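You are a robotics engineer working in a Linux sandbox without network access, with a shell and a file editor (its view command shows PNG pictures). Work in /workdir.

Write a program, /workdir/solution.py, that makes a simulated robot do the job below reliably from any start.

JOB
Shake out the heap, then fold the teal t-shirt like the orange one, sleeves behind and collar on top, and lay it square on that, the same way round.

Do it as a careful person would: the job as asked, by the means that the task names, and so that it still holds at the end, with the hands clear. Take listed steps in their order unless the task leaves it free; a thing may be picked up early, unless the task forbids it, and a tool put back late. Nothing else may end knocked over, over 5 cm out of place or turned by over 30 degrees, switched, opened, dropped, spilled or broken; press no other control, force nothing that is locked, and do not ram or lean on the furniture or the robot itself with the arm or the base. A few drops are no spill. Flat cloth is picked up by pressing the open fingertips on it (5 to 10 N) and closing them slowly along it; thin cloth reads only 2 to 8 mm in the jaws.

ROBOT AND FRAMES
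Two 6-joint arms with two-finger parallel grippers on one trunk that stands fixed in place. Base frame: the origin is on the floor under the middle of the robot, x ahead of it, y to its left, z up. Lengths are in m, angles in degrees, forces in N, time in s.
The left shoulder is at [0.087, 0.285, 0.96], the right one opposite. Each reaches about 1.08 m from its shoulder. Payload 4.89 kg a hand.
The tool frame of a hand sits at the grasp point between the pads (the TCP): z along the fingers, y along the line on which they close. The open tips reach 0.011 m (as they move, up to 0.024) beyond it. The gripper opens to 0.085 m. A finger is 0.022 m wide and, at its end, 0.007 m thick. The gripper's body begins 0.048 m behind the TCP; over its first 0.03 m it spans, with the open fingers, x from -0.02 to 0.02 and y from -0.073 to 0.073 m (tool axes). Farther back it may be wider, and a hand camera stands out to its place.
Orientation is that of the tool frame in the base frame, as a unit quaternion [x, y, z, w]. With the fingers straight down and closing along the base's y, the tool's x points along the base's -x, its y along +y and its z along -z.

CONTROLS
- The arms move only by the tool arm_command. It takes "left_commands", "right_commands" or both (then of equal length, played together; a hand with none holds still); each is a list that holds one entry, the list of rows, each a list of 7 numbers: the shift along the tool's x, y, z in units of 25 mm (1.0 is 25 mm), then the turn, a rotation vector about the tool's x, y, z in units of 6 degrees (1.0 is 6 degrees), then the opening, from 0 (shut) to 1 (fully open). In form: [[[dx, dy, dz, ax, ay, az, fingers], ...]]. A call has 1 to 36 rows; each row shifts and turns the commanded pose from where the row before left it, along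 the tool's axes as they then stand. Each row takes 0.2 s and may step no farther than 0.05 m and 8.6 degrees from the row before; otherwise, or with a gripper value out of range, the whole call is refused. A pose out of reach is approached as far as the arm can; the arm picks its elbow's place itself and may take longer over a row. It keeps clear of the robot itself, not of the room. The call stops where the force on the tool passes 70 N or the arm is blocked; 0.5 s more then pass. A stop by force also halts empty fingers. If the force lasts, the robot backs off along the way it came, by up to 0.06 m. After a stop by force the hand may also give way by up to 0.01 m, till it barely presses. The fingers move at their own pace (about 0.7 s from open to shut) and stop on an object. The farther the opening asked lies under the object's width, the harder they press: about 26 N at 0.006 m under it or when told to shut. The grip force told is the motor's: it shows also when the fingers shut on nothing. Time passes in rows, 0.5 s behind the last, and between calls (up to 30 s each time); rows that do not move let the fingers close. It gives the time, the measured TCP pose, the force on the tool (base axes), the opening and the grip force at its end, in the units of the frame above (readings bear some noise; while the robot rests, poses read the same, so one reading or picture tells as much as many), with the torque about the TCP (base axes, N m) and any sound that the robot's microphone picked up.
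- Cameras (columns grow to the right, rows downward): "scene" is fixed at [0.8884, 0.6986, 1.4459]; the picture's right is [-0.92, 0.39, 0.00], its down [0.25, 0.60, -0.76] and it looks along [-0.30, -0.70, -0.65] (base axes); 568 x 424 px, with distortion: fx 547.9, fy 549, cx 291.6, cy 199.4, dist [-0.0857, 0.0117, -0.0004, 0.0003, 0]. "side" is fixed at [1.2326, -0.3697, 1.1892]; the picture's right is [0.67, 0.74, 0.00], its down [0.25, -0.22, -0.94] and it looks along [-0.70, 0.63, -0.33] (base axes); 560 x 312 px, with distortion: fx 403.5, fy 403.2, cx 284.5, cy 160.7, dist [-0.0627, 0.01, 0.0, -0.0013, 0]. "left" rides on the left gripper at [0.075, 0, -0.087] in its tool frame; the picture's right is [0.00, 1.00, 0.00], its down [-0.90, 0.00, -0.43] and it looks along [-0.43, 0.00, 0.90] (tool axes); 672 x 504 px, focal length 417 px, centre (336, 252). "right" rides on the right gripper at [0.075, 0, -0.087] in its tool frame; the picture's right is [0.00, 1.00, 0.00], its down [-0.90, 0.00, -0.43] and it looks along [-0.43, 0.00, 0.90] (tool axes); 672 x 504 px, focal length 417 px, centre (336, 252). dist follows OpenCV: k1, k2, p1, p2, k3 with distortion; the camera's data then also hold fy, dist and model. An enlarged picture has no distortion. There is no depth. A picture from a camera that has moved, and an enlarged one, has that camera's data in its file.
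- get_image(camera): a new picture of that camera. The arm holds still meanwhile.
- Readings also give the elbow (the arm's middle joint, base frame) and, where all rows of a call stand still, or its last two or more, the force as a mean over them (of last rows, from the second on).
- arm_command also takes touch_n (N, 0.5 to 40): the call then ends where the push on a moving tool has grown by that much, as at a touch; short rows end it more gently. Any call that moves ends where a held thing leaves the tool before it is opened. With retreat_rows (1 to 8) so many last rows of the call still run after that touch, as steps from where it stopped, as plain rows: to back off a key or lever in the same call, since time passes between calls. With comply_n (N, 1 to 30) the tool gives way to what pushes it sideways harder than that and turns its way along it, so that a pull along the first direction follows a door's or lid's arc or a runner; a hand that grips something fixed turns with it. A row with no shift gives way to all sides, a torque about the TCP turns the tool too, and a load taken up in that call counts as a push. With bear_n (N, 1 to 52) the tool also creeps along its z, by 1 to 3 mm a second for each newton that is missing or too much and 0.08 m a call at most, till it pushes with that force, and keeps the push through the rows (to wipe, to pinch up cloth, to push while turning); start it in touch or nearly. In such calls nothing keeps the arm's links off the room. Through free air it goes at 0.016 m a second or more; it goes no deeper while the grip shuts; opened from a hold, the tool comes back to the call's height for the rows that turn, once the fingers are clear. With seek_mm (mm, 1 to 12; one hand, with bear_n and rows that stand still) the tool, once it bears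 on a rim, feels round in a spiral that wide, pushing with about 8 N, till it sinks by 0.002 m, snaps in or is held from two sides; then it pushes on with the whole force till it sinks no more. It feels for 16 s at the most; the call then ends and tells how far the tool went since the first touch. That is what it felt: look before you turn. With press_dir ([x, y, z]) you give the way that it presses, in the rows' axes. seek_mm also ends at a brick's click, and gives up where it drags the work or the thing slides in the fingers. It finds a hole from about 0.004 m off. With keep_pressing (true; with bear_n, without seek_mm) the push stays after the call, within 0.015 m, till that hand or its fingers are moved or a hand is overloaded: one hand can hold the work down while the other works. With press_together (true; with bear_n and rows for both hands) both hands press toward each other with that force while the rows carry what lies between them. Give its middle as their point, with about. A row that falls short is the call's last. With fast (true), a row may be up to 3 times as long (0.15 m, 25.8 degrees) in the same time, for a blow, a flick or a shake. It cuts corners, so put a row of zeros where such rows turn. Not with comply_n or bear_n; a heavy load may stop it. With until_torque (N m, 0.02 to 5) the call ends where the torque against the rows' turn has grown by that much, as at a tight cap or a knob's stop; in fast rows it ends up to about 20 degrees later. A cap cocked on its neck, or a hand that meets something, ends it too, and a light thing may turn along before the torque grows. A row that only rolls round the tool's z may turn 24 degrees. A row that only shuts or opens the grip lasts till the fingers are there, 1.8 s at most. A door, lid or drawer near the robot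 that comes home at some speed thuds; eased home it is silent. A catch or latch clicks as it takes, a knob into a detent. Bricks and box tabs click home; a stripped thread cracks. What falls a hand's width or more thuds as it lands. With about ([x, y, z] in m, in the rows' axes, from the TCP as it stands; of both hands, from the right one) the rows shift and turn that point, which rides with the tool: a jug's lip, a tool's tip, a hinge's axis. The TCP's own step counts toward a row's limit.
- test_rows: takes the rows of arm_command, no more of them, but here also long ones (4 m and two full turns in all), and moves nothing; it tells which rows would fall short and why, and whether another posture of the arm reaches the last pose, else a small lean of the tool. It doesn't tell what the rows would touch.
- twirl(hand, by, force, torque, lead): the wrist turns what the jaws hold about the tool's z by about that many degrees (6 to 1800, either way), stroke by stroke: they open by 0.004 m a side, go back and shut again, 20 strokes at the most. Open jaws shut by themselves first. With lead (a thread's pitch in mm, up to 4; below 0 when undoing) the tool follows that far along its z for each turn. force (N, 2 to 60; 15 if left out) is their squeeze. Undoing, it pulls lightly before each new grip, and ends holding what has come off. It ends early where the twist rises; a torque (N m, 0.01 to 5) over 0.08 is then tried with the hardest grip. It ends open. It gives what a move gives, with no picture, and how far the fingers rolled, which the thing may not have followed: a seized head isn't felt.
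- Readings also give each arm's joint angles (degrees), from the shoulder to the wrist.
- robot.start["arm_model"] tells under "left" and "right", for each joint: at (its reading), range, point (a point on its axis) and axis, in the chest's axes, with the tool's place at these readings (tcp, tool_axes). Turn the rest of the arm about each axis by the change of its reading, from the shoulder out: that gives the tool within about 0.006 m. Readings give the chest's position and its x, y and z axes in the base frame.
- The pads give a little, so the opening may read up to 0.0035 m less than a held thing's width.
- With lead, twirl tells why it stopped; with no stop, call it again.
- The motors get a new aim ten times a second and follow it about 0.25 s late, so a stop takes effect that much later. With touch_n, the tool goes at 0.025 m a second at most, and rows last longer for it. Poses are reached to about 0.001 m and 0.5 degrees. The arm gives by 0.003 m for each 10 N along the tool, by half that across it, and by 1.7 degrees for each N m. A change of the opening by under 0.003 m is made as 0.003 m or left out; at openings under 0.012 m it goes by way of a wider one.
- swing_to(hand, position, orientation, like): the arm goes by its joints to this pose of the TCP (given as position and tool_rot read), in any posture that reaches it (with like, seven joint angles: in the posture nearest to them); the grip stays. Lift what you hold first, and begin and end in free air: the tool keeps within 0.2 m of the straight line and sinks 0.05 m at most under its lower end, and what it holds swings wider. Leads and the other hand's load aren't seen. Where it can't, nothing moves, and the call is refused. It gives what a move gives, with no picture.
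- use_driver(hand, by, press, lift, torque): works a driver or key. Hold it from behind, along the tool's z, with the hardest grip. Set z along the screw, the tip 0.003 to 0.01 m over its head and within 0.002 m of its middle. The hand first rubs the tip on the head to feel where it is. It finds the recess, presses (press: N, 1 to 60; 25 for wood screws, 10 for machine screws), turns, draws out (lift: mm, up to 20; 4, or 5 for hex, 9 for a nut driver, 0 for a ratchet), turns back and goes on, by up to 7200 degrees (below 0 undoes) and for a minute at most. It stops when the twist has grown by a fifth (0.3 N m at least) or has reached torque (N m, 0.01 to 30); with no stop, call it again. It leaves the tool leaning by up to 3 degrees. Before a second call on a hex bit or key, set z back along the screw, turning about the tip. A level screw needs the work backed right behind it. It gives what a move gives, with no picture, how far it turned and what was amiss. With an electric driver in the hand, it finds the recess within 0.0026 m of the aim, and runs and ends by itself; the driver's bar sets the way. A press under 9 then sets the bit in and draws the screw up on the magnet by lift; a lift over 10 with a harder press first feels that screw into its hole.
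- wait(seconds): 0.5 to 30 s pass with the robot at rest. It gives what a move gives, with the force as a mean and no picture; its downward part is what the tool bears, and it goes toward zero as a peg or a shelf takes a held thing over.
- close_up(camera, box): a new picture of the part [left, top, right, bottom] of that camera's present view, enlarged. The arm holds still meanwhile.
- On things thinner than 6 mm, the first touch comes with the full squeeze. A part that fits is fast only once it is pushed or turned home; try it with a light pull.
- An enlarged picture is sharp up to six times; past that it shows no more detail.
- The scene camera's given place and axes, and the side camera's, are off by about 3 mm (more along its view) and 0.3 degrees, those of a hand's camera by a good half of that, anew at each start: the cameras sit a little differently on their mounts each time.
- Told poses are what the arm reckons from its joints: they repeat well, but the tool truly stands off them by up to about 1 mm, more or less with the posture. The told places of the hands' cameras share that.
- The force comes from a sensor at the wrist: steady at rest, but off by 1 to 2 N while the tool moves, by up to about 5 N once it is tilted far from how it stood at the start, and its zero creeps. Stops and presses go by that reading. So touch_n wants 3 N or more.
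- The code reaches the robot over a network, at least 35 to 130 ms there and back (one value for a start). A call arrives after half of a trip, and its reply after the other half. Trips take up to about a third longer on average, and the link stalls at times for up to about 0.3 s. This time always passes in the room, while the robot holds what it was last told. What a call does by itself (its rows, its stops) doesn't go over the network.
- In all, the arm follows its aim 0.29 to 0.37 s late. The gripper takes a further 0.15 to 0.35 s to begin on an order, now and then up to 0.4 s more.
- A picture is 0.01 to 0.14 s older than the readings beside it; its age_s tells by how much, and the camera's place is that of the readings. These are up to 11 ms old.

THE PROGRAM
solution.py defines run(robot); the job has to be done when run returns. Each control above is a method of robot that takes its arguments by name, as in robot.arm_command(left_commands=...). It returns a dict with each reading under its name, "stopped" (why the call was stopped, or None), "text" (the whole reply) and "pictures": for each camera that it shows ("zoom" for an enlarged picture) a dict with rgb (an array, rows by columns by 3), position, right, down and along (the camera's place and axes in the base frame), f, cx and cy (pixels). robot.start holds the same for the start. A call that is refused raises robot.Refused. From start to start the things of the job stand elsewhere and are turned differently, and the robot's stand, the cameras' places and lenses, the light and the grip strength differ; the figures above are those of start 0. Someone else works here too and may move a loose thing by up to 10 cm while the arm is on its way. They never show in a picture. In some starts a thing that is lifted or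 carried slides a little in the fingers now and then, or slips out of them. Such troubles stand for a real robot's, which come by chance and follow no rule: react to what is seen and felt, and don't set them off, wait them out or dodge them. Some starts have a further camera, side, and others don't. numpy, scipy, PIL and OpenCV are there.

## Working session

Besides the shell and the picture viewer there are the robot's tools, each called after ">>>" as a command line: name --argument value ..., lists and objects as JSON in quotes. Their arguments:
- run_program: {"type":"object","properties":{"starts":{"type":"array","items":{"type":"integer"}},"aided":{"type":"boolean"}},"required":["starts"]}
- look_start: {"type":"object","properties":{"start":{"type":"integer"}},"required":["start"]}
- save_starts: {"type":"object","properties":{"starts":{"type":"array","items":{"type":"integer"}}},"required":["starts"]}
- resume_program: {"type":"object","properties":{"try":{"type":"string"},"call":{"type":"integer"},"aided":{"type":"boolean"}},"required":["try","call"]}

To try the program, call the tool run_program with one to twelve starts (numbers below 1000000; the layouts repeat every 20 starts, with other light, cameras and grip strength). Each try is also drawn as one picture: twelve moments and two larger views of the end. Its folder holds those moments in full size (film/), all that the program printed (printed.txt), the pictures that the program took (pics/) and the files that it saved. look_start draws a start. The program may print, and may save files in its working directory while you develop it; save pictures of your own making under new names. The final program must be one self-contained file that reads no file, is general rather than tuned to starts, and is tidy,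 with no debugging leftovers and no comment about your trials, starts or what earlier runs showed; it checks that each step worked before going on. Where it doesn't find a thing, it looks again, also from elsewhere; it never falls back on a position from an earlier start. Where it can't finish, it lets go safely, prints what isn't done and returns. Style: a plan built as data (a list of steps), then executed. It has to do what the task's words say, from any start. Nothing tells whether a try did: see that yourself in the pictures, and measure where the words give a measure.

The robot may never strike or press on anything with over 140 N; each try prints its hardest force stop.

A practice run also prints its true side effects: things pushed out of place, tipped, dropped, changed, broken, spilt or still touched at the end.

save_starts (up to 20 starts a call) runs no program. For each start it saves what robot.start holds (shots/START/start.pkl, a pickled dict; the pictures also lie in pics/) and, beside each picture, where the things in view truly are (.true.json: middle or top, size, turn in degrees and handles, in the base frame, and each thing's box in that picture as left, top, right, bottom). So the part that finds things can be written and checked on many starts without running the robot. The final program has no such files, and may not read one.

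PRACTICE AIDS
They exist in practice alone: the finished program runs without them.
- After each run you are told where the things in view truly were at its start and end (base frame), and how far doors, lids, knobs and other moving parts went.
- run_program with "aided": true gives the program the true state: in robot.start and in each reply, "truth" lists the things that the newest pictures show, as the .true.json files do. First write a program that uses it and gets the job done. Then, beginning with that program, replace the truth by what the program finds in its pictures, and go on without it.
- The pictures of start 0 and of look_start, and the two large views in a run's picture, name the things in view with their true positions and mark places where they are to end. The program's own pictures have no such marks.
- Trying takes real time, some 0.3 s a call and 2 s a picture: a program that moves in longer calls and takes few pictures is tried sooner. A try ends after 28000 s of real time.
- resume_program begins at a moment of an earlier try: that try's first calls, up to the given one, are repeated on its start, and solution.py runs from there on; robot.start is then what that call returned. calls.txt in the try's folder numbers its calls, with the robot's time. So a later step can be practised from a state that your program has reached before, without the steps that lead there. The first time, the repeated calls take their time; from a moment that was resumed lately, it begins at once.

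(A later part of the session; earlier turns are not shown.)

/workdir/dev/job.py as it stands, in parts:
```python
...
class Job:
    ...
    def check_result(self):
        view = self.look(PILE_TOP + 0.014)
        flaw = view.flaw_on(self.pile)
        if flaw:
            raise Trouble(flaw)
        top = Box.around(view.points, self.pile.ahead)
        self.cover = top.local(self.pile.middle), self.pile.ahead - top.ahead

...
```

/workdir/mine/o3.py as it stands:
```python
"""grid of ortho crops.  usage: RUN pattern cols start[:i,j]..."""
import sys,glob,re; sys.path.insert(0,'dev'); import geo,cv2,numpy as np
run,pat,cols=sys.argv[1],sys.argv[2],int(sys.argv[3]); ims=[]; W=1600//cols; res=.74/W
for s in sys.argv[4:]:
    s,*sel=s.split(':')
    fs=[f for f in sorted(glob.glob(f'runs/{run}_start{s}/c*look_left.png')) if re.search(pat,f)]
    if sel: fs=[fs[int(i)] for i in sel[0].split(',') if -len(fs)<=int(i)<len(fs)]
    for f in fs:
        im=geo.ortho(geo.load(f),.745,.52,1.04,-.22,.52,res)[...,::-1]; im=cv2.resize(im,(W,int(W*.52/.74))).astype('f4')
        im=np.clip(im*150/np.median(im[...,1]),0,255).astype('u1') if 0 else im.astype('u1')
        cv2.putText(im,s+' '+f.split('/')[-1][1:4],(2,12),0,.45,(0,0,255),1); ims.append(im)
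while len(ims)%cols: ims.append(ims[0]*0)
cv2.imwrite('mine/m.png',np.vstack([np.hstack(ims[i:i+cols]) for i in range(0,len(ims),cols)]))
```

>>> run_program --starts '[60,61,62,63,64,66,67,68,72,74,76,77]'

```text
start 60: the program ran to its end; ended at 211 s after 91 calls; force stops 0; side effects: none; picture: runs/027_start60/film.png
truly, at the start (base frame, m): teal t-shirt middle [0.781, 0.22, 0.775], its own corners (two of the hem, then the upper outer ends) [[0.862, 0.215, 0.742], [0.786, 0.197, 0.741], [0.764, 0.318, 0.741], [0.842, 0.147, 0.744]], the middle of its top edge [0.69, 0.273, 0.741], 17% lying open; folded orange t-shirt middle [0.784, 0.542, 0.775], turned -102.0 degrees; green lead plug middle [0.633, -0.169, 0.746], turned -1.0 degrees; folded grey t-shirt middle [0.788, 0.545, 0.754], turned -103.0 degrees; laundry tray middle [0.788, 0.542, 0.746], turned -102.0 degrees; white lead plug middle [0.669, -0.219, 0.746], turned -1.0 degrees; red lead plug middle [0.705, -0.239, 0.746], turned -1.0 degrees; blue lead plug middle [0.777, -0.269, 0.746], turned -1.0 degrees; black lead plug middle [0.741, -0.329, 0.746], turned -1.0 degrees
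truly, at the end (base frame, m): teal t-shirt middle [0.765, 0.541, 0.8], its own corners (two of the hem, then the upper outer ends) [[0.881, 0.556, 0.798], [0.866, 0.493, 0.791], [0.815, 0.583, 0.805], [0.777, 0.535, 0.792]], the middle of its top edge [0.881, 0.515, 0.799], 26% lying open; green lead plug middle [0.633, -0.169, 0.746], turned -1.0 degrees; white lead plug middle [0.669, -0.219, 0.746], turned -1.0 degrees; red lead plug middle [0.705, -0.239, 0.746], turned -1.0 degrees; black lead plug middle [0.741, -0.329, 0.746], turned -1.0 degrees; blue lead plug middle [0.777, -0.269, 0.746], turned -1.0 degrees
Done: the teal shirt lies folded on the orange one.

start 61: the program ran to its end; ended at 209 s after 91 calls; force stops 0; side effects: none; picture: runs/027_start61/film.png
truly, at the start (base frame, m): teal t-shirt middle [0.781, 0.22, 0.775], its own corners (two of the hem, then the upper outer ends) [[0.862, 0.215, 0.742], [0.786, 0.197, 0.741], [0.764, 0.318, 0.741], [0.842, 0.147, 0.744]], the middle of its top edge [0.69, 0.273, 0.741], 17% lying open; green lead plug middle [0.633, -0.169, 0.746], turned -1.0 degrees; folded orange t-shirt middle [0.777, 0.54, 0.775], turned -96.0 degrees; white lead plug middle [0.669, -0.219, 0.746], turned -1.0 degrees; folded grey t-shirt middle [0.781, 0.544, 0.754], turned -97.0 degrees; red lead plug middle [0.705, -0.239, 0.746], turned -1.0 degrees; laundry tray middle [0.781, 0.541, 0.746], turned -96.0 degrees; blue lead plug middle [0.777, -0.269, 0.746], turned -1.0 degrees; black lead plug middle [0.741, -0.329, 0.746], turned -1.0 degrees
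truly, at the end (base frame, m): teal t-shirt middle [0.76, 0.545, 0.799], its own corners (two of the hem, then the upper outer ends) [[0.867, 0.562, 0.795], [0.84, 0.488, 0.8], [0.81, 0.58, 0.802], [0.789, 0.541, 0.795]], the middle of its top edge [0.871, 0.513, 0.793], 27% lying open; green lead plug middle [0.633, -0.169, 0.746], turned -1.0 degrees; white lead plug middle [0.669, -0.219, 0.746], turned -1.0 degrees; red lead plug middle [0.705, -0.239, 0.746], turned -1.0 degrees; black lead plug middle [0.741, -0.329, 0.746], turned -1.0 degrees; blue lead plug middle [0.777, -0.269, 0.746], turned -1.0 degrees
Done: the teal shirt lies folded on the orange one.

start 62: the program ran to its end; ended at 424 s after 173 calls; force stops 0; side effects: none; picture: runs/027_start62/film.png
truly, at the start (base frame, m): teal t-shirt middle [0.799, 0.24, 0.775], its own corners (two of the hem, then the upper outer ends) [[0.718, 0.245, 0.742], [0.794, 0.263, 0.741], [0.816, 0.142, 0.741], [0.738, 0.313, 0.744]], the middle of its top edge [0.89, 0.187, 0.741], 17% lying open; green lead plug middle [0.633, -0.169, 0.746], turned -1.0 degrees; white lead plug middle [0.669, -0.219, 0.746], turned -1.0 degrees; folded orange t-shirt middle [0.767, 0.633, 0.775], turned -78.0 degrees; red lead plug middle [0.705, -0.239, 0.746], turned -1.0 degrees; folded grey t-shirt middle [0.77, 0.637, 0.754], turned -80.0 degrees; laundry tray middle [0.771, 0.634, 0.746], turned -79.0 degrees; blue lead plug middle [0.777, -0.269, 0.746], turned -1.0 degrees; black lead plug middle [0.741, -0.329, 0.746], turned -1.0 degrees
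truly, at the end (base frame, m): teal t-shirt middle [0.752, 0.631, 0.8], its own corners (two of the hem, then the upper outer ends) [[0.843, 0.72, 0.793], [0.856, 0.612, 0.797], [0.784, 0.665, 0.803], [0.767, 0.637, 0.795]], the middle of its top edge [0.868, 0.657, 0.787], 29% lying open; green lead plug middle [0.633, -0.169, 0.746], turned -1.0 degrees; white lead plug middle [0.669, -0.219, 0.746], turned -1.0 degrees; red lead plug middle [0.705, -0.239, 0.746], turned -1.0 degrees; black lead plug middle [0.741, -0.329, 0.746], turned -1.0 degrees; blue lead plug middle [0.777, -0.269, 0.746], turned -1.0 degrees
Could not spread it flat: a corner of the shirt is not where its outline puts it
Could not shake the shirt out: no sleeve lies free
Done: the teal shirt lies folded on the orange one.

start 63: the program ran to its end; ended at 333 s after 135 calls; force stops 0; side effects: none; picture: runs/027_start63/film.png
truly, at the start (base frame, m): teal t-shirt middle [0.781, 0.22, 0.775], its own corners (two of the hem, then the upper outer ends) [[0.862, 0.215, 0.742], [0.786, 0.197, 0.741], [0.764, 0.318, 0.741], [0.842, 0.147, 0.744]], the middle of its top edge [0.69, 0.273, 0.741], 17% lying open; green lead plug middle [0.633, -0.169, 0.746], turned -1.0 degrees; white lead plug middle [0.669, -0.219, 0.746], turned -1.0 degrees; red lead plug middle [0.705, -0.239, 0.746], turned -1.0 degrees; folded orange t-shirt middle [0.781, 0.591, 0.775], turned -85.0 degrees; blue lead plug middle [0.777, -0.269, 0.746], turned -1.0 degrees; folded grey t-shirt middle [0.784, 0.595, 0.754], turned -86.0 degrees; black lead plug middle [0.741, -0.329, 0.746], turned -1.0 degrees; laundry tray middle [0.785, 0.592, 0.746], turned -85.0 degrees
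truly, at the end (base frame, m): teal t-shirt middle [0.772, 0.59, 0.799], its own corners (two of the hem, then the upper outer ends) [[0.883, 0.655, 0.8], [0.871, 0.523, 0.793], [0.798, 0.629, 0.8], [0.769, 0.576, 0.798]], the middle of its top edge [0.859, 0.597, 0.816], 27% lying open; green lead plug middle [0.633, -0.169, 0.746], turned -1.0 degrees; white lead plug middle [0.669, -0.219, 0.746], turned -1.0 degrees; red lead plug middle [0.705, -0.239, 0.746], turned -1.0 degrees; black lead plug middle [0.741, -0.329, 0.746], turned -1.0 degrees; blue lead plug middle [0.777, -0.269, 0.746], turned -1.0 degrees
Done: the teal shirt lies folded on the orange one.

start 64: the program ran to its end; ended at 209 s after 91 calls; force stops 0; side effects: none; picture: runs/027_start64/film.png
truly, at the start (base frame, m): teal t-shirt middle [0.781, 0.22, 0.775], its own corners (two of the hem, then the upper outer ends) [[0.862, 0.215, 0.742], [0.786, 0.197, 0.741], [0.764, 0.318, 0.741], [0.842, 0.147, 0.744]], the middle of its top edge [0.69, 0.273, 0.741], 17% lying open; green lead plug middle [0.633, -0.169, 0.746], turned -1.0 degrees; white lead plug middle [0.669, -0.219, 0.746], turned -1.0 degrees; red lead plug middle [0.705, -0.239, 0.746], turned -1.0 degrees; blue lead plug middle [0.777, -0.269, 0.746], turned -1.0 degrees; black lead plug middle [0.741, -0.329, 0.746], turned -1.0 degrees; folded orange t-shirt middle [0.794, 0.573, 0.775], turned -110.0 degrees; folded grey t-shirt middle [0.798, 0.576, 0.754], turned -111.0 degrees; laundry tray middle [0.798, 0.573, 0.746], turned -110.0 degrees
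truly, at the end (base frame, m): teal t-shirt middle [0.775, 0.578, 0.8], its own corners (two of the hem, then the upper outer ends) [[0.884, 0.582, 0.795], [0.858, 0.5, 0.795], [0.823, 0.612, 0.804], [0.816, 0.554, 0.792]], the middle of its top edge [0.884, 0.525, 0.787], 27% lying open; green lead plug middle [0.633, -0.169, 0.746], turned -1.0 degrees; white lead plug middle [0.669, -0.219, 0.746], turned -1.0 degrees; red lead plug middle [0.705, -0.239, 0.746], turned -1.0 degrees; black lead plug middle [0.741, -0.329, 0.746], turned -1.0 degrees; blue lead plug middle [0.777, -0.269, 0.746], turned -1.0 degrees
Done: the teal shirt lies folded on the orange one.

start 66: the program ran to its end; ended at 212 s after 91 calls; force stops 0; side effects: none; picture: runs/027_start66/film.png
truly, at the start (base frame, m): teal t-shirt middle [0.781, 0.22, 0.775], its own corners (two of the hem, then the upper outer ends) [[0.862, 0.215, 0.742], [0.786, 0.197, 0.741], [0.764, 0.318, 0.741], [0.842, 0.147, 0.744]], the middle of its top edge [0.69, 0.273, 0.741], 17% lying open; green lead plug middle [0.633, -0.169, 0.746], turned -1.0 degrees; white lead plug middle [0.669, -0.219, 0.746], turned -1.0 degrees; red lead plug middle [0.705, -0.239, 0.746], turned -1.0 degrees; folded orange t-shirt middle [0.79, 0.581, 0.775], turned -73.0 degrees; blue lead plug middle [0.777, -0.269, 0.746], turned -1.0 degrees; black lead plug middle [0.741, -0.329, 0.746], turned -1.0 degrees; folded grey t-shirt middle [0.792, 0.586, 0.754], turned -75.0 degrees; laundry tray middle [0.794, 0.583, 0.746], turned -74.0 degrees
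truly, at the end (base frame, m): teal t-shirt middle [0.765, 0.573, 0.801], its own corners (two of the hem, then the upper outer ends) [[0.853, 0.637, 0.796], [0.868, 0.563, 0.792], [0.784, 0.632, 0.804], [0.8, 0.566, 0.79]], the middle of its top edge [0.881, 0.601, 0.788], 26% lying open; green lead plug middle [0.633, -0.169, 0.746], turned -1.0 degrees; white lead plug middle [0.669, -0.219, 0.746], turned -1.0 degrees; red lead plug middle [0.705, -0.239, 0.746], turned -1.0 degrees; black lead plug middle [0.741, -0.329, 0.746], turned -1.0 degrees; blue lead plug middle [0.777, -0.269, 0.746], turned -1.0 degrees
Done: the teal shirt lies folded on the orange one.

start 67: the program ran to its end; ended at 265 s after 108 calls; force stops 0; side effects: none; picture: runs/027_start67/film.png
truly, at the start (base frame, m): teal t-shirt middle [0.799, 0.24, 0.775], its own corners (two of the hem, then the upper outer ends) [[0.718, 0.245, 0.742], [0.794, 0.263, 0.741], [0.816, 0.142, 0.741], [0.738, 0.313, 0.744]], the middle of its top edge [0.89, 0.187, 0.741], 17% lying open; green lead plug middle [0.633, -0.169, 0.746], turned -1.0 degrees; white lead plug middle [0.669, -0.219, 0.746], turned -1.0 degrees; red lead plug middle [0.705, -0.239, 0.746], turned -1.0 degrees; blue lead plug middle [0.777, -0.269, 0.746], turned -1.0 degrees; folded orange t-shirt middle [0.788, 0.627, 0.775], turned -116.0 degrees; black lead plug middle [0.741, -0.329, 0.746], turned -1.0 degrees; folded grey t-shirt middle [0.793, 0.629, 0.754], turned -118.0 degrees; laundry tray middle [0.792, 0.626, 0.746], turned -117.0 degrees
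truly, at the end (base frame, m): teal t-shirt middle [0.773, 0.623, 0.801], its own corners (two of the hem, then the upper outer ends) [[0.886, 0.619, 0.795], [0.841, 0.549, 0.796], [0.83, 0.646, 0.808], [0.804, 0.634, 0.795]], the middle of its top edge [0.873, 0.578, 0.794], 26% lying open; green lead plug middle [0.633, -0.169, 0.746], turned -1.0 degrees; white lead plug middle [0.669, -0.219, 0.746], turned -1.0 degrees; red lead plug middle [0.705, -0.239, 0.746], turned -1.0 degrees; black lead plug middle [0.741, -0.329, 0.746], turned -1.0 degrees; blue lead plug middle [0.777, -0.269, 0.746], turned -1.0 degrees
Done: the teal shirt lies folded on the orange one.

start 68: the program ran to its end; ended at 205 s after 91 calls; force stops 0; side effects: none; picture: runs/027_start68/film.png
truly, at the start (base frame, m): teal t-shirt middle [0.781, 0.22, 0.775], its own corners (two of the hem, then the upper outer ends) [[0.862, 0.215, 0.742], [0.786, 0.197, 0.741], [0.764, 0.318, 0.741], [0.842, 0.147, 0.744]], the middle of its top edge [0.69, 0.273, 0.741], 17% lying open; green lead plug middle [0.633, -0.169, 0.746], turned -1.0 degrees; folded orange t-shirt middle [0.805, 0.593, 0.775], turned -82.0 degrees; white lead plug middle [0.669, -0.219, 0.746], turned -1.0 degrees; folded grey t-shirt middle [0.808, 0.597, 0.754], turned -83.0 degrees; laundry tray middle [0.809, 0.594, 0.746], turned -83.0 degrees; red lead plug middle [0.705, -0.239, 0.746], turned -1.0 degrees; blue lead plug middle [0.777, -0.269, 0.746], turned -1.0 degrees; black lead plug middle [0.741, -0.329, 0.746], turned -1.0 degrees
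truly, at the end (base frame, m): teal t-shirt middle [0.794, 0.594, 0.798], its own corners (two of the hem, then the upper outer ends) [[0.892, 0.664, 0.796], [0.909, 0.539, 0.788], [0.816, 0.63, 0.803], [0.821, 0.595, 0.798]], the middle of its top edge [0.914, 0.611, 0.787], 29% lying open; green lead plug middle [0.633, -0.169, 0.746], turned -1.0 degrees; white lead plug middle [0.669, -0.219, 0.746], turned -1.0 degrees; red lead plug middle [0.705, -0.239, 0.746], turned -1.0 degrees; black lead plug middle [0.741, -0.329, 0.746], turned -1.0 degrees; blue lead plug middle [0.777, -0.269, 0.746], turned -1.0 degrees
Done: the teal shirt lies folded on the orange one.

start 72: the program ran to its end; ended at 205 s after 91 calls; force stops 0; side effects: none; picture: runs/027_start72/film.png
truly, at the start (base frame, m): teal t-shirt middle [0.781, 0.22, 0.775], its own corners (two of the hem, then the upper outer ends) [[0.862, 0.215, 0.742], [0.786, 0.197, 0.741], [0.764, 0.318, 0.741], [0.842, 0.147, 0.744]], the middle of its top edge [0.69, 0.273, 0.741], 17% lying open; green lead plug middle [0.633, -0.169, 0.746], turned -1.0 degrees; white lead plug middle [0.669, -0.219, 0.746], turned -1.0 degrees; red lead plug middle [0.705, -0.239, 0.746], turned -1.0 degrees; folded orange t-shirt middle [0.78, 0.591, 0.775], turned -110.0 degrees; blue lead plug middle [0.777, -0.269, 0.746], turned -1.0 degrees
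truly, at the end (base frame, m): teal t-shirt middle [0.765, 0.589, 0.798], its own corners (two of the hem, then the upper outer ends) [[0.898, 0.61, 0.806], [0.839, 0.51, 0.801], [0.82, 0.621, 0.798], [0.763, 0.568, 0.791]], the middle of its top edge [0.883, 0.541, 0.787], 28% lying open; green lead plug middle [0.633, -0.169, 0.746], turned -1.0 degrees; white lead plug middle [0.669, -0.219, 0.746], turned -1.0 degrees; red lead plug middle [0.705, -0.239, 0.746], turned -1.0 degrees; black lead plug middle [0.741, -0.329, 0.746], turned -1.0 degrees; blue lead plug middle [0.777, -0.269, 0.746], turned -1.0 degrees
Done: the teal shirt lies folded on the orange one.

start 74: the program ran to its end; ended at 369 s after 174 calls; force stops 0; side effects: none; picture: runs/027_start74/film.png
truly, at the start (base frame, m): teal t-shirt middle [0.799, 0.24, 0.775], its own corners (two of the hem, then the upper outer ends) [[0.718, 0.245, 0.742], [0.794, 0.263, 0.741], [0.816, 0.142, 0.741], [0.738, 0.313, 0.744]], the middle of its top edge [0.89, 0.187, 0.741], 17% lying open; green lead plug middle [0.633, -0.169, 0.746], turned -1.0 degrees; white lead plug middle [0.669, -0.219, 0.746], turned -1.0 degrees; red lead plug middle [0.705, -0.239, 0.746], turned -1.0 degrees; black lead plug middle [0.741, -0.329, 0.746], turned -1.0 degrees; folded orange t-shirt middle [0.786, 0.61, 0.775], turned -78.0 degrees
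truly, at the end (base frame, m): teal t-shirt middle [0.773, 0.602, 0.798], its own corners (two of the hem, then the upper outer ends) [[0.886, 0.662, 0.804], [0.904, 0.591, 0.799], [0.786, 0.655, 0.803], [0.791, 0.58, 0.795]], the middle of its top edge [0.88, 0.633, 0.791], 27% lying open; green lead plug middle [0.633, -0.169, 0.746], turned -1.0 degrees; white lead plug middle [0.669, -0.219, 0.746], turned -1.0 degrees; red lead plug middle [0.705, -0.239, 0.746], turned -1.0 degrees; black lead plug middle [0.741, -0.329, 0.746], turned -1.0 degrees; blue lead plug middle [0.777, -0.269, 0.746], turned -1.0 degrees
Could not spread it flat: the far sleeve does not lie free
Could not shake the shirt out: the free sleeve does not lie on the side that the right hand holds
Could not shake the shirt out: the free sleeve does not lie on the side that the right hand holds
Could not shake the shirt out: stopped in row 8 (right hand): the held thing left the tool; the commanded pose is now the measured one
Done: the teal shirt lies folded on the orange one.

start 76: the program ran to its end; ended at 209 s after 91 calls; force stops 0; side effects: none; picture: runs/027_start76/film.png
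truly, at the start (base frame, m): teal t-shirt middle [0.781, 0.22, 0.775], its own corners (two of the hem, then the upper outer ends) [[0.862, 0.215, 0.742], [0.786, 0.197, 0.741], [0.764, 0.318, 0.741], [0.842, 0.147, 0.744]], the middle of its top edge [0.69, 0.273, 0.741], 17% lying open; green lead plug middle [0.633, -0.169, 0.746], turned -1.0 degrees; white lead plug middle [0.669, -0.219, 0.746], turned -1.0 degrees; red lead plug middle [0.705, -0.239, 0.746], turned -1.0 degrees; folded orange t-shirt middle [0.791, 0.628, 0.775], turned -69.0 degrees; blue lead plug middle [0.777, -0.269, 0.746], turned -1.0 degrees; folded grey t-shirt middle [0.792, 0.633, 0.754], turned -71.0 degrees; black lead plug middle [0.741, -0.329, 0.746], turned -1.0 degrees; laundry tray middle [0.794, 0.631, 0.746], turned -70.0 degrees
truly, at the end (base frame, m): teal t-shirt middle [0.772, 0.616, 0.8], its own corners (two of the hem, then the upper outer ends) [[0.878, 0.685, 0.797], [0.886, 0.605, 0.796], [0.791, 0.666, 0.802], [0.793, 0.633, 0.79]], the middle of its top edge [0.871, 0.642, 0.806], 26% lying open; green lead plug middle [0.633, -0.169, 0.746], turned -1.0 degrees; white lead plug middle [0.669, -0.219, 0.746], turned -1.0 degrees; red lead plug middle [0.705, -0.239, 0.746], turned -1.0 degrees; black lead plug middle [0.741, -0.329, 0.746], turned -1.0 degrees; blue lead plug middle [0.777, -0.269, 0.746], turned -1.0 degrees
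Done: the teal shirt lies folded on the orange one.

start 77: the program ran to its end; ended at 212 s after 91 calls; force stops 0; side effects: none; picture: runs/027_start77/film.png
truly, at the start (base frame, m): teal t-shirt middle [0.781, 0.22, 0.775], its own corners (two of the hem, then the upper outer ends) [[0.862, 0.215, 0.742], [0.786, 0.197, 0.741], [0.764, 0.318, 0.741], [0.842, 0.147, 0.744]], the middle of its top edge [0.69, 0.273, 0.741], 17% lying open; green lead plug middle [0.633, -0.169, 0.746], turned -1.0 degrees; white lead plug middle [0.669, -0.219, 0.746], turned -1.0 degrees; red lead plug middle [0.705, -0.239, 0.746], turned -1.0 degrees; blue lead plug middle [0.777, -0.269, 0.746], turned -1.0 degrees; black lead plug middle [0.741, -0.329, 0.746], turned -1.0 degrees; folded orange t-shirt middle [0.788, 0.551, 0.775], turned -103.0 degrees; folded grey t-shirt middle [0.792, 0.554, 0.754], turned -105.0 degrees; laundry tray middle [0.792, 0.551, 0.746], turned -104.0 degrees
truly, at the end (base frame, m): teal t-shirt middle [0.776, 0.546, 0.799], its own corners (two of the hem, then the upper outer ends) [[0.901, 0.561, 0.8], [0.874, 0.486, 0.799], [0.82, 0.583, 0.799], [0.778, 0.569, 0.79]], the middle of its top edge [0.884, 0.519, 0.793], 26% lying open; green lead plug middle [0.633, -0.169, 0.746], turned -1.0 degrees; white lead plug middle [0.669, -0.219, 0.746], turned -1.0 degrees; red lead plug middle [0.705, -0.239, 0.746], turned -1.0 degrees; black lead plug middle [0.741, -0.329, 0.746], turned -1.0 degrees; blue lead plug middle [0.777, -0.269, 0.746], turned -1.0 degrees
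Done: the teal shirt lies folded on the orange one.
```

```bash
cd /workdir; for d in runs/027_start*; do echo -n "${d:5} "; grep -E "^    box" $d/log.txt | tail -3 | sed -n '1p;3p' | tr -d '\n' | sed 's/    box//g'; grep "lay_on_pile.take_overhang |" $d/log.txt | grep -oE " o[0-9.]+" | tr -d '\n'; echo; grep "^    result" $d/log.txt | tail -1 ; done; python3 mine/r.py 027 see_folded:-1,check_result:-1,see_pile:-1 2 60 61 62 63 64 66 67 68 72 74 76 77
```

```text
027_start60  [0.708, 0.249, 92.0, 0.245, 0.209, 0.946] [0.636, -0.01, 180.0, 0.214, 0.21, 0.895] o7.3 o6.8
    result [-0.004, 0.0, 0.0, 0.227, 0.21, 0.958, 982.0, 0.111] [[0.117, 0.104], [0.109, 0.104]]
027_start61  [0.713, 0.235, 94.5, 0.248, 0.212, 0.928] [0.645, -0.017, 180.0, 0.212, 0.216, 0.907] o7.5 o5.5
    result [-0.009, 0.004, -4.5, 0.229, 0.216, 0.967, 1050.0, 0.101] [[0.12, 0.11], [0.107, 0.114]]
027_start62  [0.729, 0.243, 90.0, 0.244, 0.232, 0.941] [0.648, -0.023, 180.0, 0.21, 0.228, 0.951] o8.8 o4.0 o9.2 o4.4
    result [-0.003, 0.002, 2.0, 0.231, 0.227, 0.954, 936.0, 0.102] [[0.119, 0.111], [0.111, 0.115]]
027_start63  [0.705, 0.235, 88.5, 0.241, 0.22, 0.939] [0.639, -0.017, 180.0, 0.208, 0.22, 0.94] o8.9 o7.9
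    result [-0.0, 0.002, -0.5, 0.226, 0.215, 0.97, 1017.0, 0.107] [[0.112, 0.104], [0.112, 0.109]]
027_start64  [0.716, 0.244, 92.5, 0.25, 0.208, 0.943] [0.648, -0.021, 182.5, 0.211, 0.206, 0.93] o9.2 o5.3
    result [-0.01, 0.002, -2.0, 0.236, 0.21, 0.966, 984.0, 0.103] [[0.125, 0.103], [0.108, 0.106]]
027_start66  [0.714, 0.24, 92.0, 0.248, 0.21, 0.938] [0.646, -0.013, 181.0, 0.208, 0.211, 0.923] o7.1 o5.4
    result [-0.008, 0.004, 0.0, 0.228, 0.21, 0.965, 990.0, 0.104] [[0.121, 0.099], [0.105, 0.108]]
027_start67  [0.709, 0.242, 88.5, 0.251, 0.211, 0.933] [0.647, -0.013, 180.0, 0.212, 0.212, 0.931] o7.2 o6.4
    result [-0.0, -0.003, -1.0, 0.226, 0.212, 0.975, 946.0, 0.097] [[0.111, 0.109], [0.112, 0.103]]
027_start68  [0.72, 0.23, 92.5, 0.25, 0.219, 0.945] [0.65, -0.023, 180.5, 0.21, 0.222, 0.946] o8.0 o7.7
    result [0.008, 0.003, 0.0, 0.242, 0.22, 0.952, 1021.0, 0.112] [[0.112, 0.106], [0.127, 0.112]]
027_start72  [0.718, 0.245, 92.5, 0.249, 0.226, 0.94] [0.645, -0.022, 180.0, 0.208, 0.234, 0.925] o7.0 o6.4
    result [0.003, -0.0, -0.5, 0.24, 0.219, 0.968, 832.0, 0.121] [[0.116, 0.109], [0.122, 0.109]]
027_start74  [0.714, 0.245, 93.5, 0.239, 0.207, 0.944] [0.639, -0.009, 181.0, 0.21, 0.21, 0.9] o8.3 o6.9
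    result [0.001, 0.002, -2.0, 0.231, 0.204, 0.972, 963.0, 0.113] [[0.112, 0.101], [0.116, 0.104]]
027_start76  [0.723, 0.237, 92.5, 0.244, 0.209, 0.947] [0.639, -0.025, 180.0, 0.208, 0.212, 0.913] o7.6 o6.4
    result [-0.009, 0.001, -6.0, 0.225, 0.209, 0.959, 1038.0, 0.106] [[0.114, 0.107], [0.108, 0.107]]
027_start77  [0.727, 0.241, 92.0, 0.245, 0.216, 0.944] [0.648, -0.019, 182.5, 0.21, 0.215, 0.923] o8.1 o6.8
    result [0.003, -0.004, -1.0, 0.227, 0.214, 0.947, 857.0, 0.112] [[0.108, 0.111], [0.115, 0.103]]
```

View /workdir/mine/m.png

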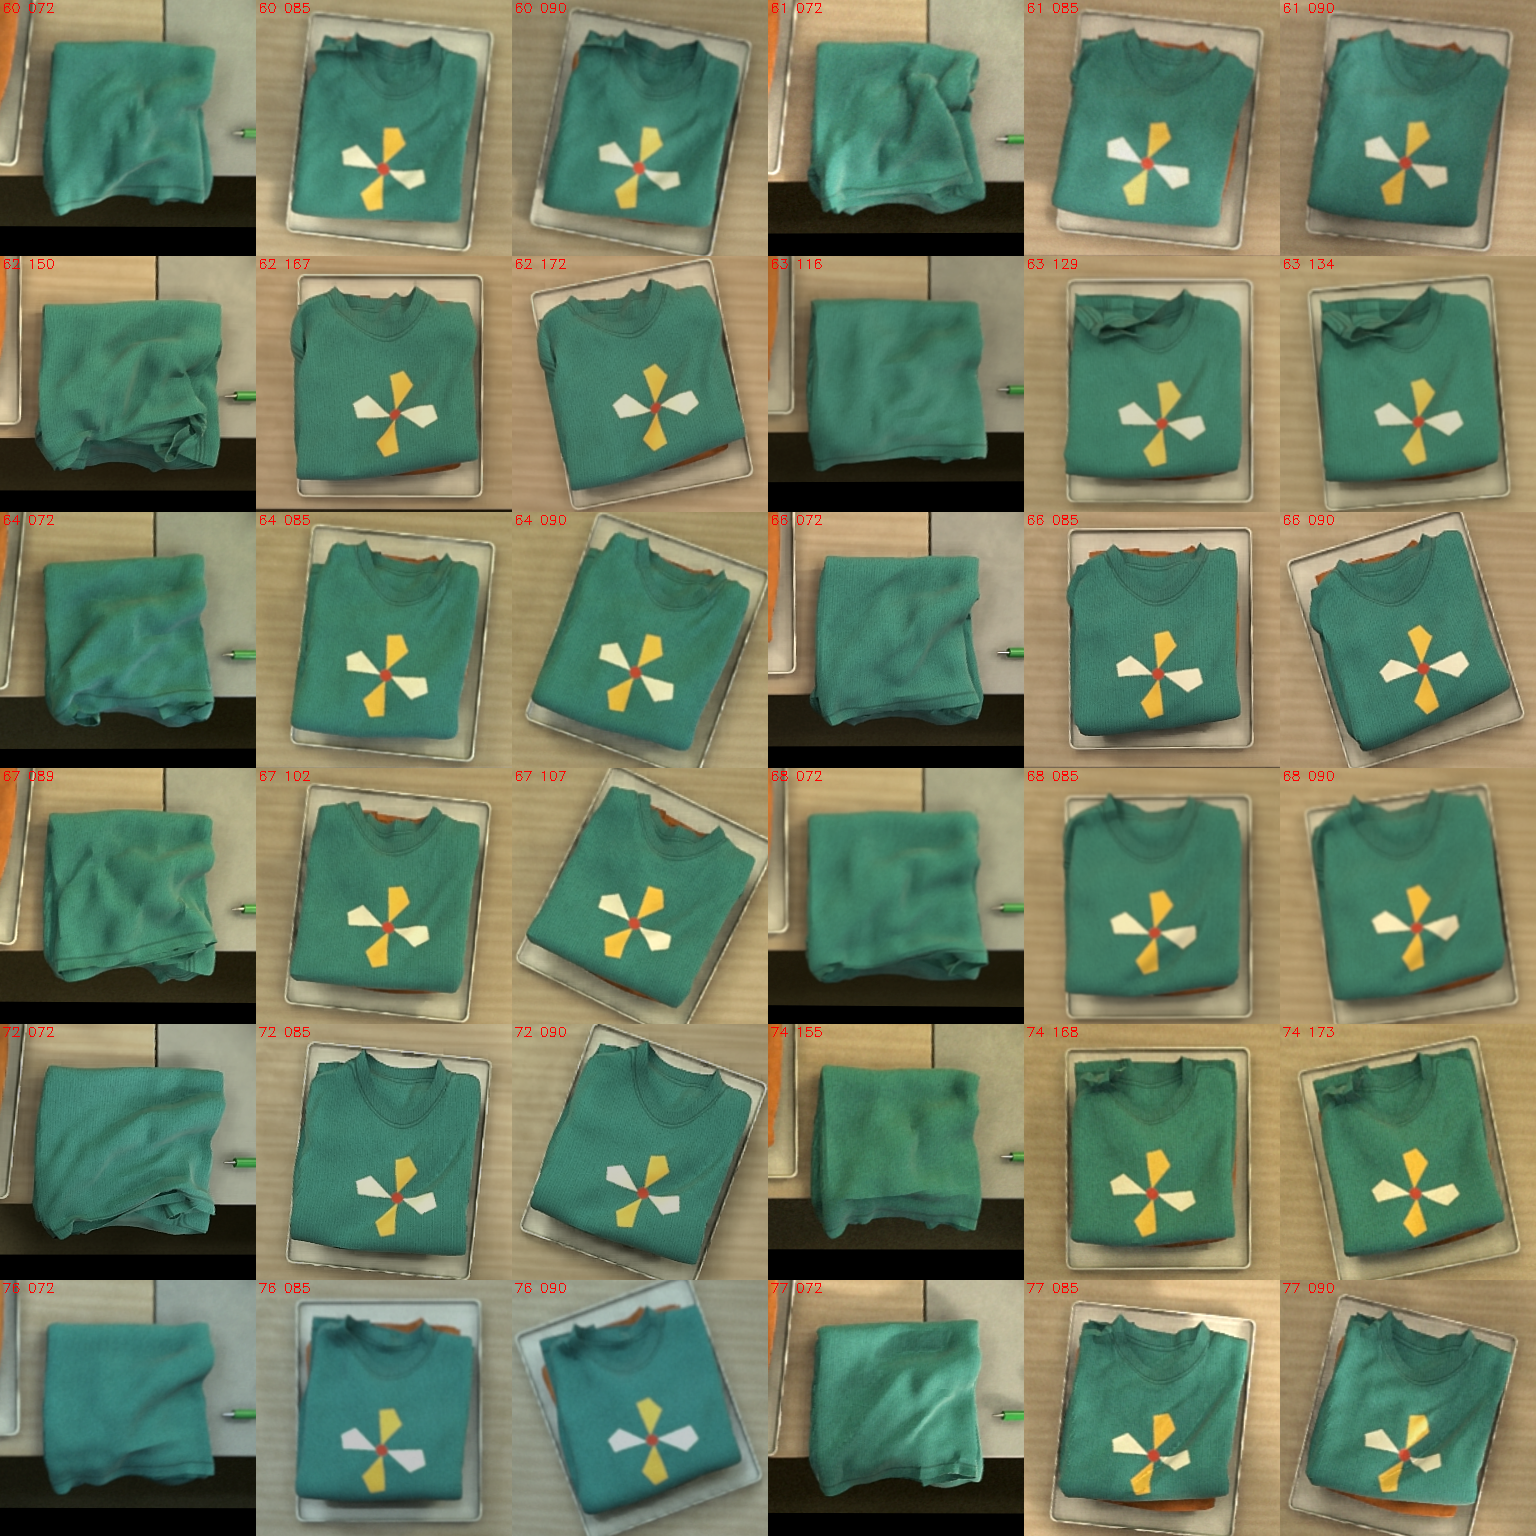

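```bash
cd /workdir; python3 - <<'E'
import cv2,glob,numpy as np
ims=[]
for s in (60,63,74,76,77,61,62,64,66,67,68,72):
    f=sorted(glob.glob(f'runs/027_start{s}/c*take_overhang_left.png'))[-1]
    im=cv2.imread(f)[150:504,240:440].astype('f4'); im=cv2.resize(im,(266,472),interpolation=cv2.INTER_CUBIC).clip(0,255)
    im=(255*(im/np.percentile(im,99)).clip(0,1)**.6).astype('u1')
    cv2.putText(im,f'{s}',(2,12),0,.45,(0,0,255),1); ims.append(im)
cv2.imwrite('mine/m.png',np.vstack([np.hstack(ims[i:i+6]) for i in (0,6)]))
ims=[]
for s in (60,63,74,76,77,61,62,64,66,67,68,72):
    f=sorted(glob.glob(f'runs/027_start{s}/c*check_result.look_left.png'))[-1]
    im=cv2.imread(f)[130:270,290:500][::-1,::-1]; im=cv2.resize(im,(525,350),interpolation=cv2.INTER_CUBIC)
    cv2.putText(im,f'{s}',(2,12),0,.45,(0,0,255),1); ims.append(im)
cv2.imwrite('mine/m2.png',np.vstack([np.hstack(ims[i:i+3]) for i in (0,3,6,9)]))
E
```

```text
(no output)
```

View /workdir/mine/m.png

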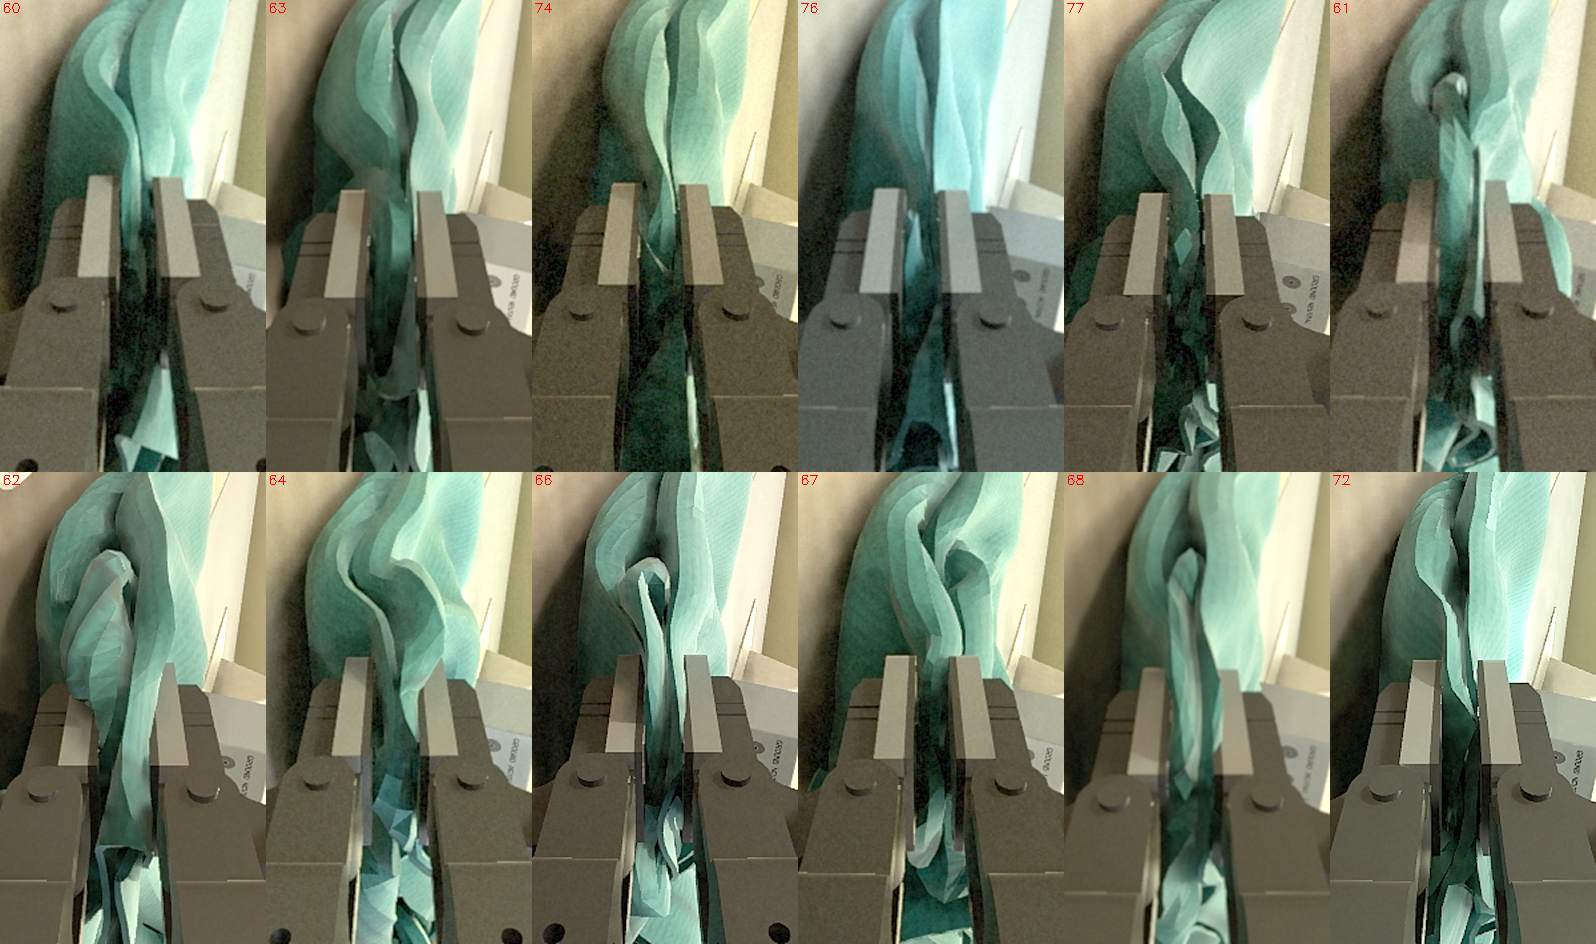

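View /workdir/mine/m2.png

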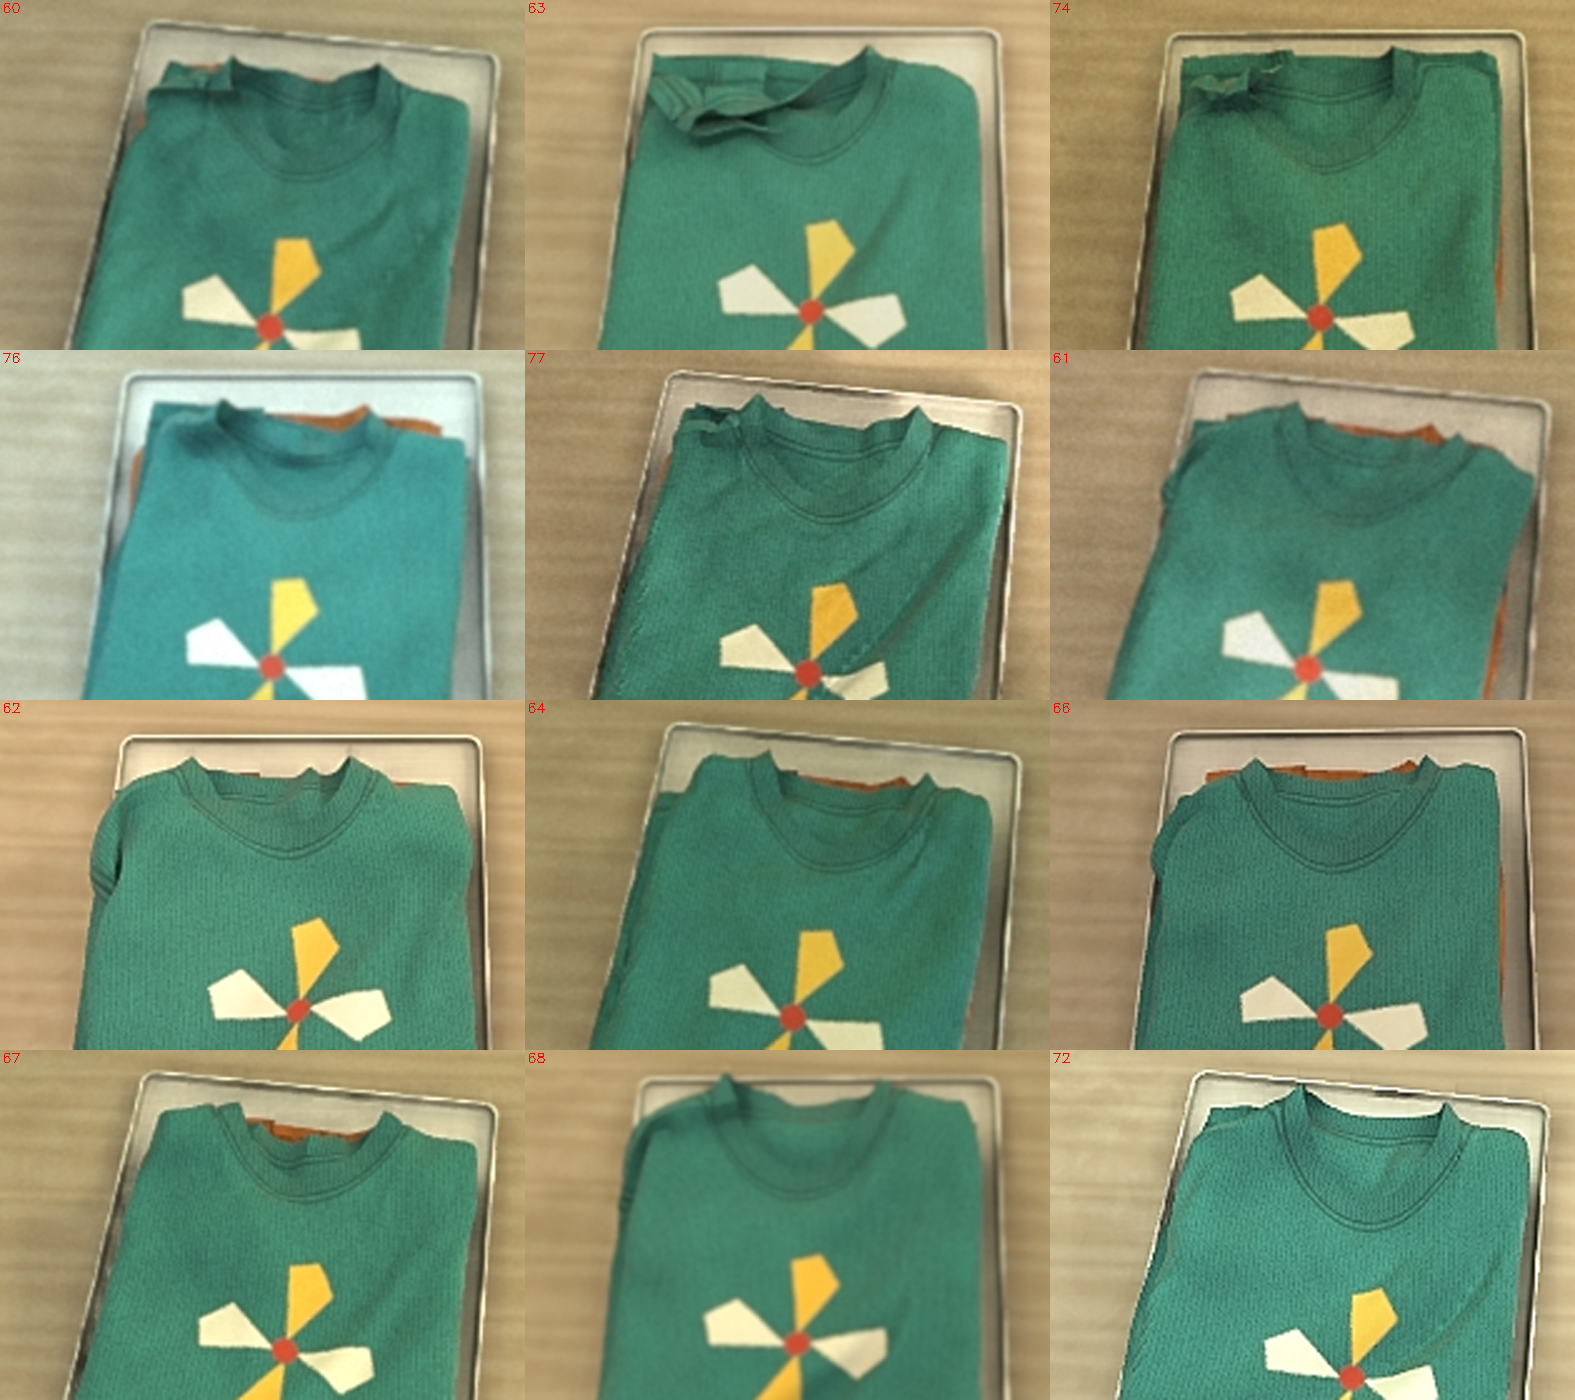

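```bash
cd /workdir; python3 mine/o3.py 027 'shake_out|far_sleeve|pick_up|shoulders' 5 62:0,1,2,3,4,5,6,7,8,9 74:0,1,2,3,4,5,6,7,8,9,10,11,12,13,14; grep -n -B8 -A4 "left the tool" runs/027_start74/log.txt | cut -c1-200 | head -40
```

```text
123-    length 0.493
124-90 180.7/2805 carry.both | L 886,383,791 o2.6 F0,0,0 | R 886,-99,789 o0.7 F-1,0,-1 
125-91 182.9/2832 open_heap.let_go | L 869,383,875 o50.5 F0,0,0 | R 886,-98,790 o1.3 F-1,-1,-1 
126-92 184.7/2857 shake_out.look | L 655,161,1316 o85.1 F0,0,1 | R 886,-99,790 o0.7 F0,-1,-1 
127-93 shake_out.look PIC left 
128-    fit ([0.69, 0.331], -43, -1) 1.7 area 0.104 print 0
129-94 187.7/2894 pinch.come_down | L 604,129,767 o41.9 F1,0,0 | R 886,-98,790 o0.7 F0,0,-1 
130-95 192.0/2952 shake_out.pinch | L 606,128,766 o2.6 F-1,2,8 | R 886,-98,790 o0.7 F-1,0,-1 
131:96 194.4/2980 carry.both | L 762,263,1143 o2.6 F1,0,-2 | R 839,-56,1116 o0.0 F0,-1,-1 stopped in row 8 (right hand): the held thing left the tool; the commanded pose is now the measured one
132:    short 0.145 of: [100.0, -250.0] / right joints allow a turn about the tool's z of: [230.0, -120.0] / chest position: [0.0002, 0.0001, 0.9599] / chest axes: [[1.0, 0.0001, 0.0], [-0.0001, 1.0, 
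133:TROUBLE Trouble('stopped in row 8 (right hand): the held thing left the tool; the commanded pose is now the measured one')
134-97 196.5/2991 come_clear.let_go | L 762,263,1143 o2.6 F1,0,-1 | R 824,-61,1201 o85.1 F0,0,-1 
135-98 198.9/3007 open_heap.hang_from | L 740,200,1480 o2.6 F1,0,-1 | R 660,-102,1161 o85.1 F-1,2,-2 
136-99 open_heap.take_lowest PIC right 
137-    tip [0.728 0.203 0.986]
```

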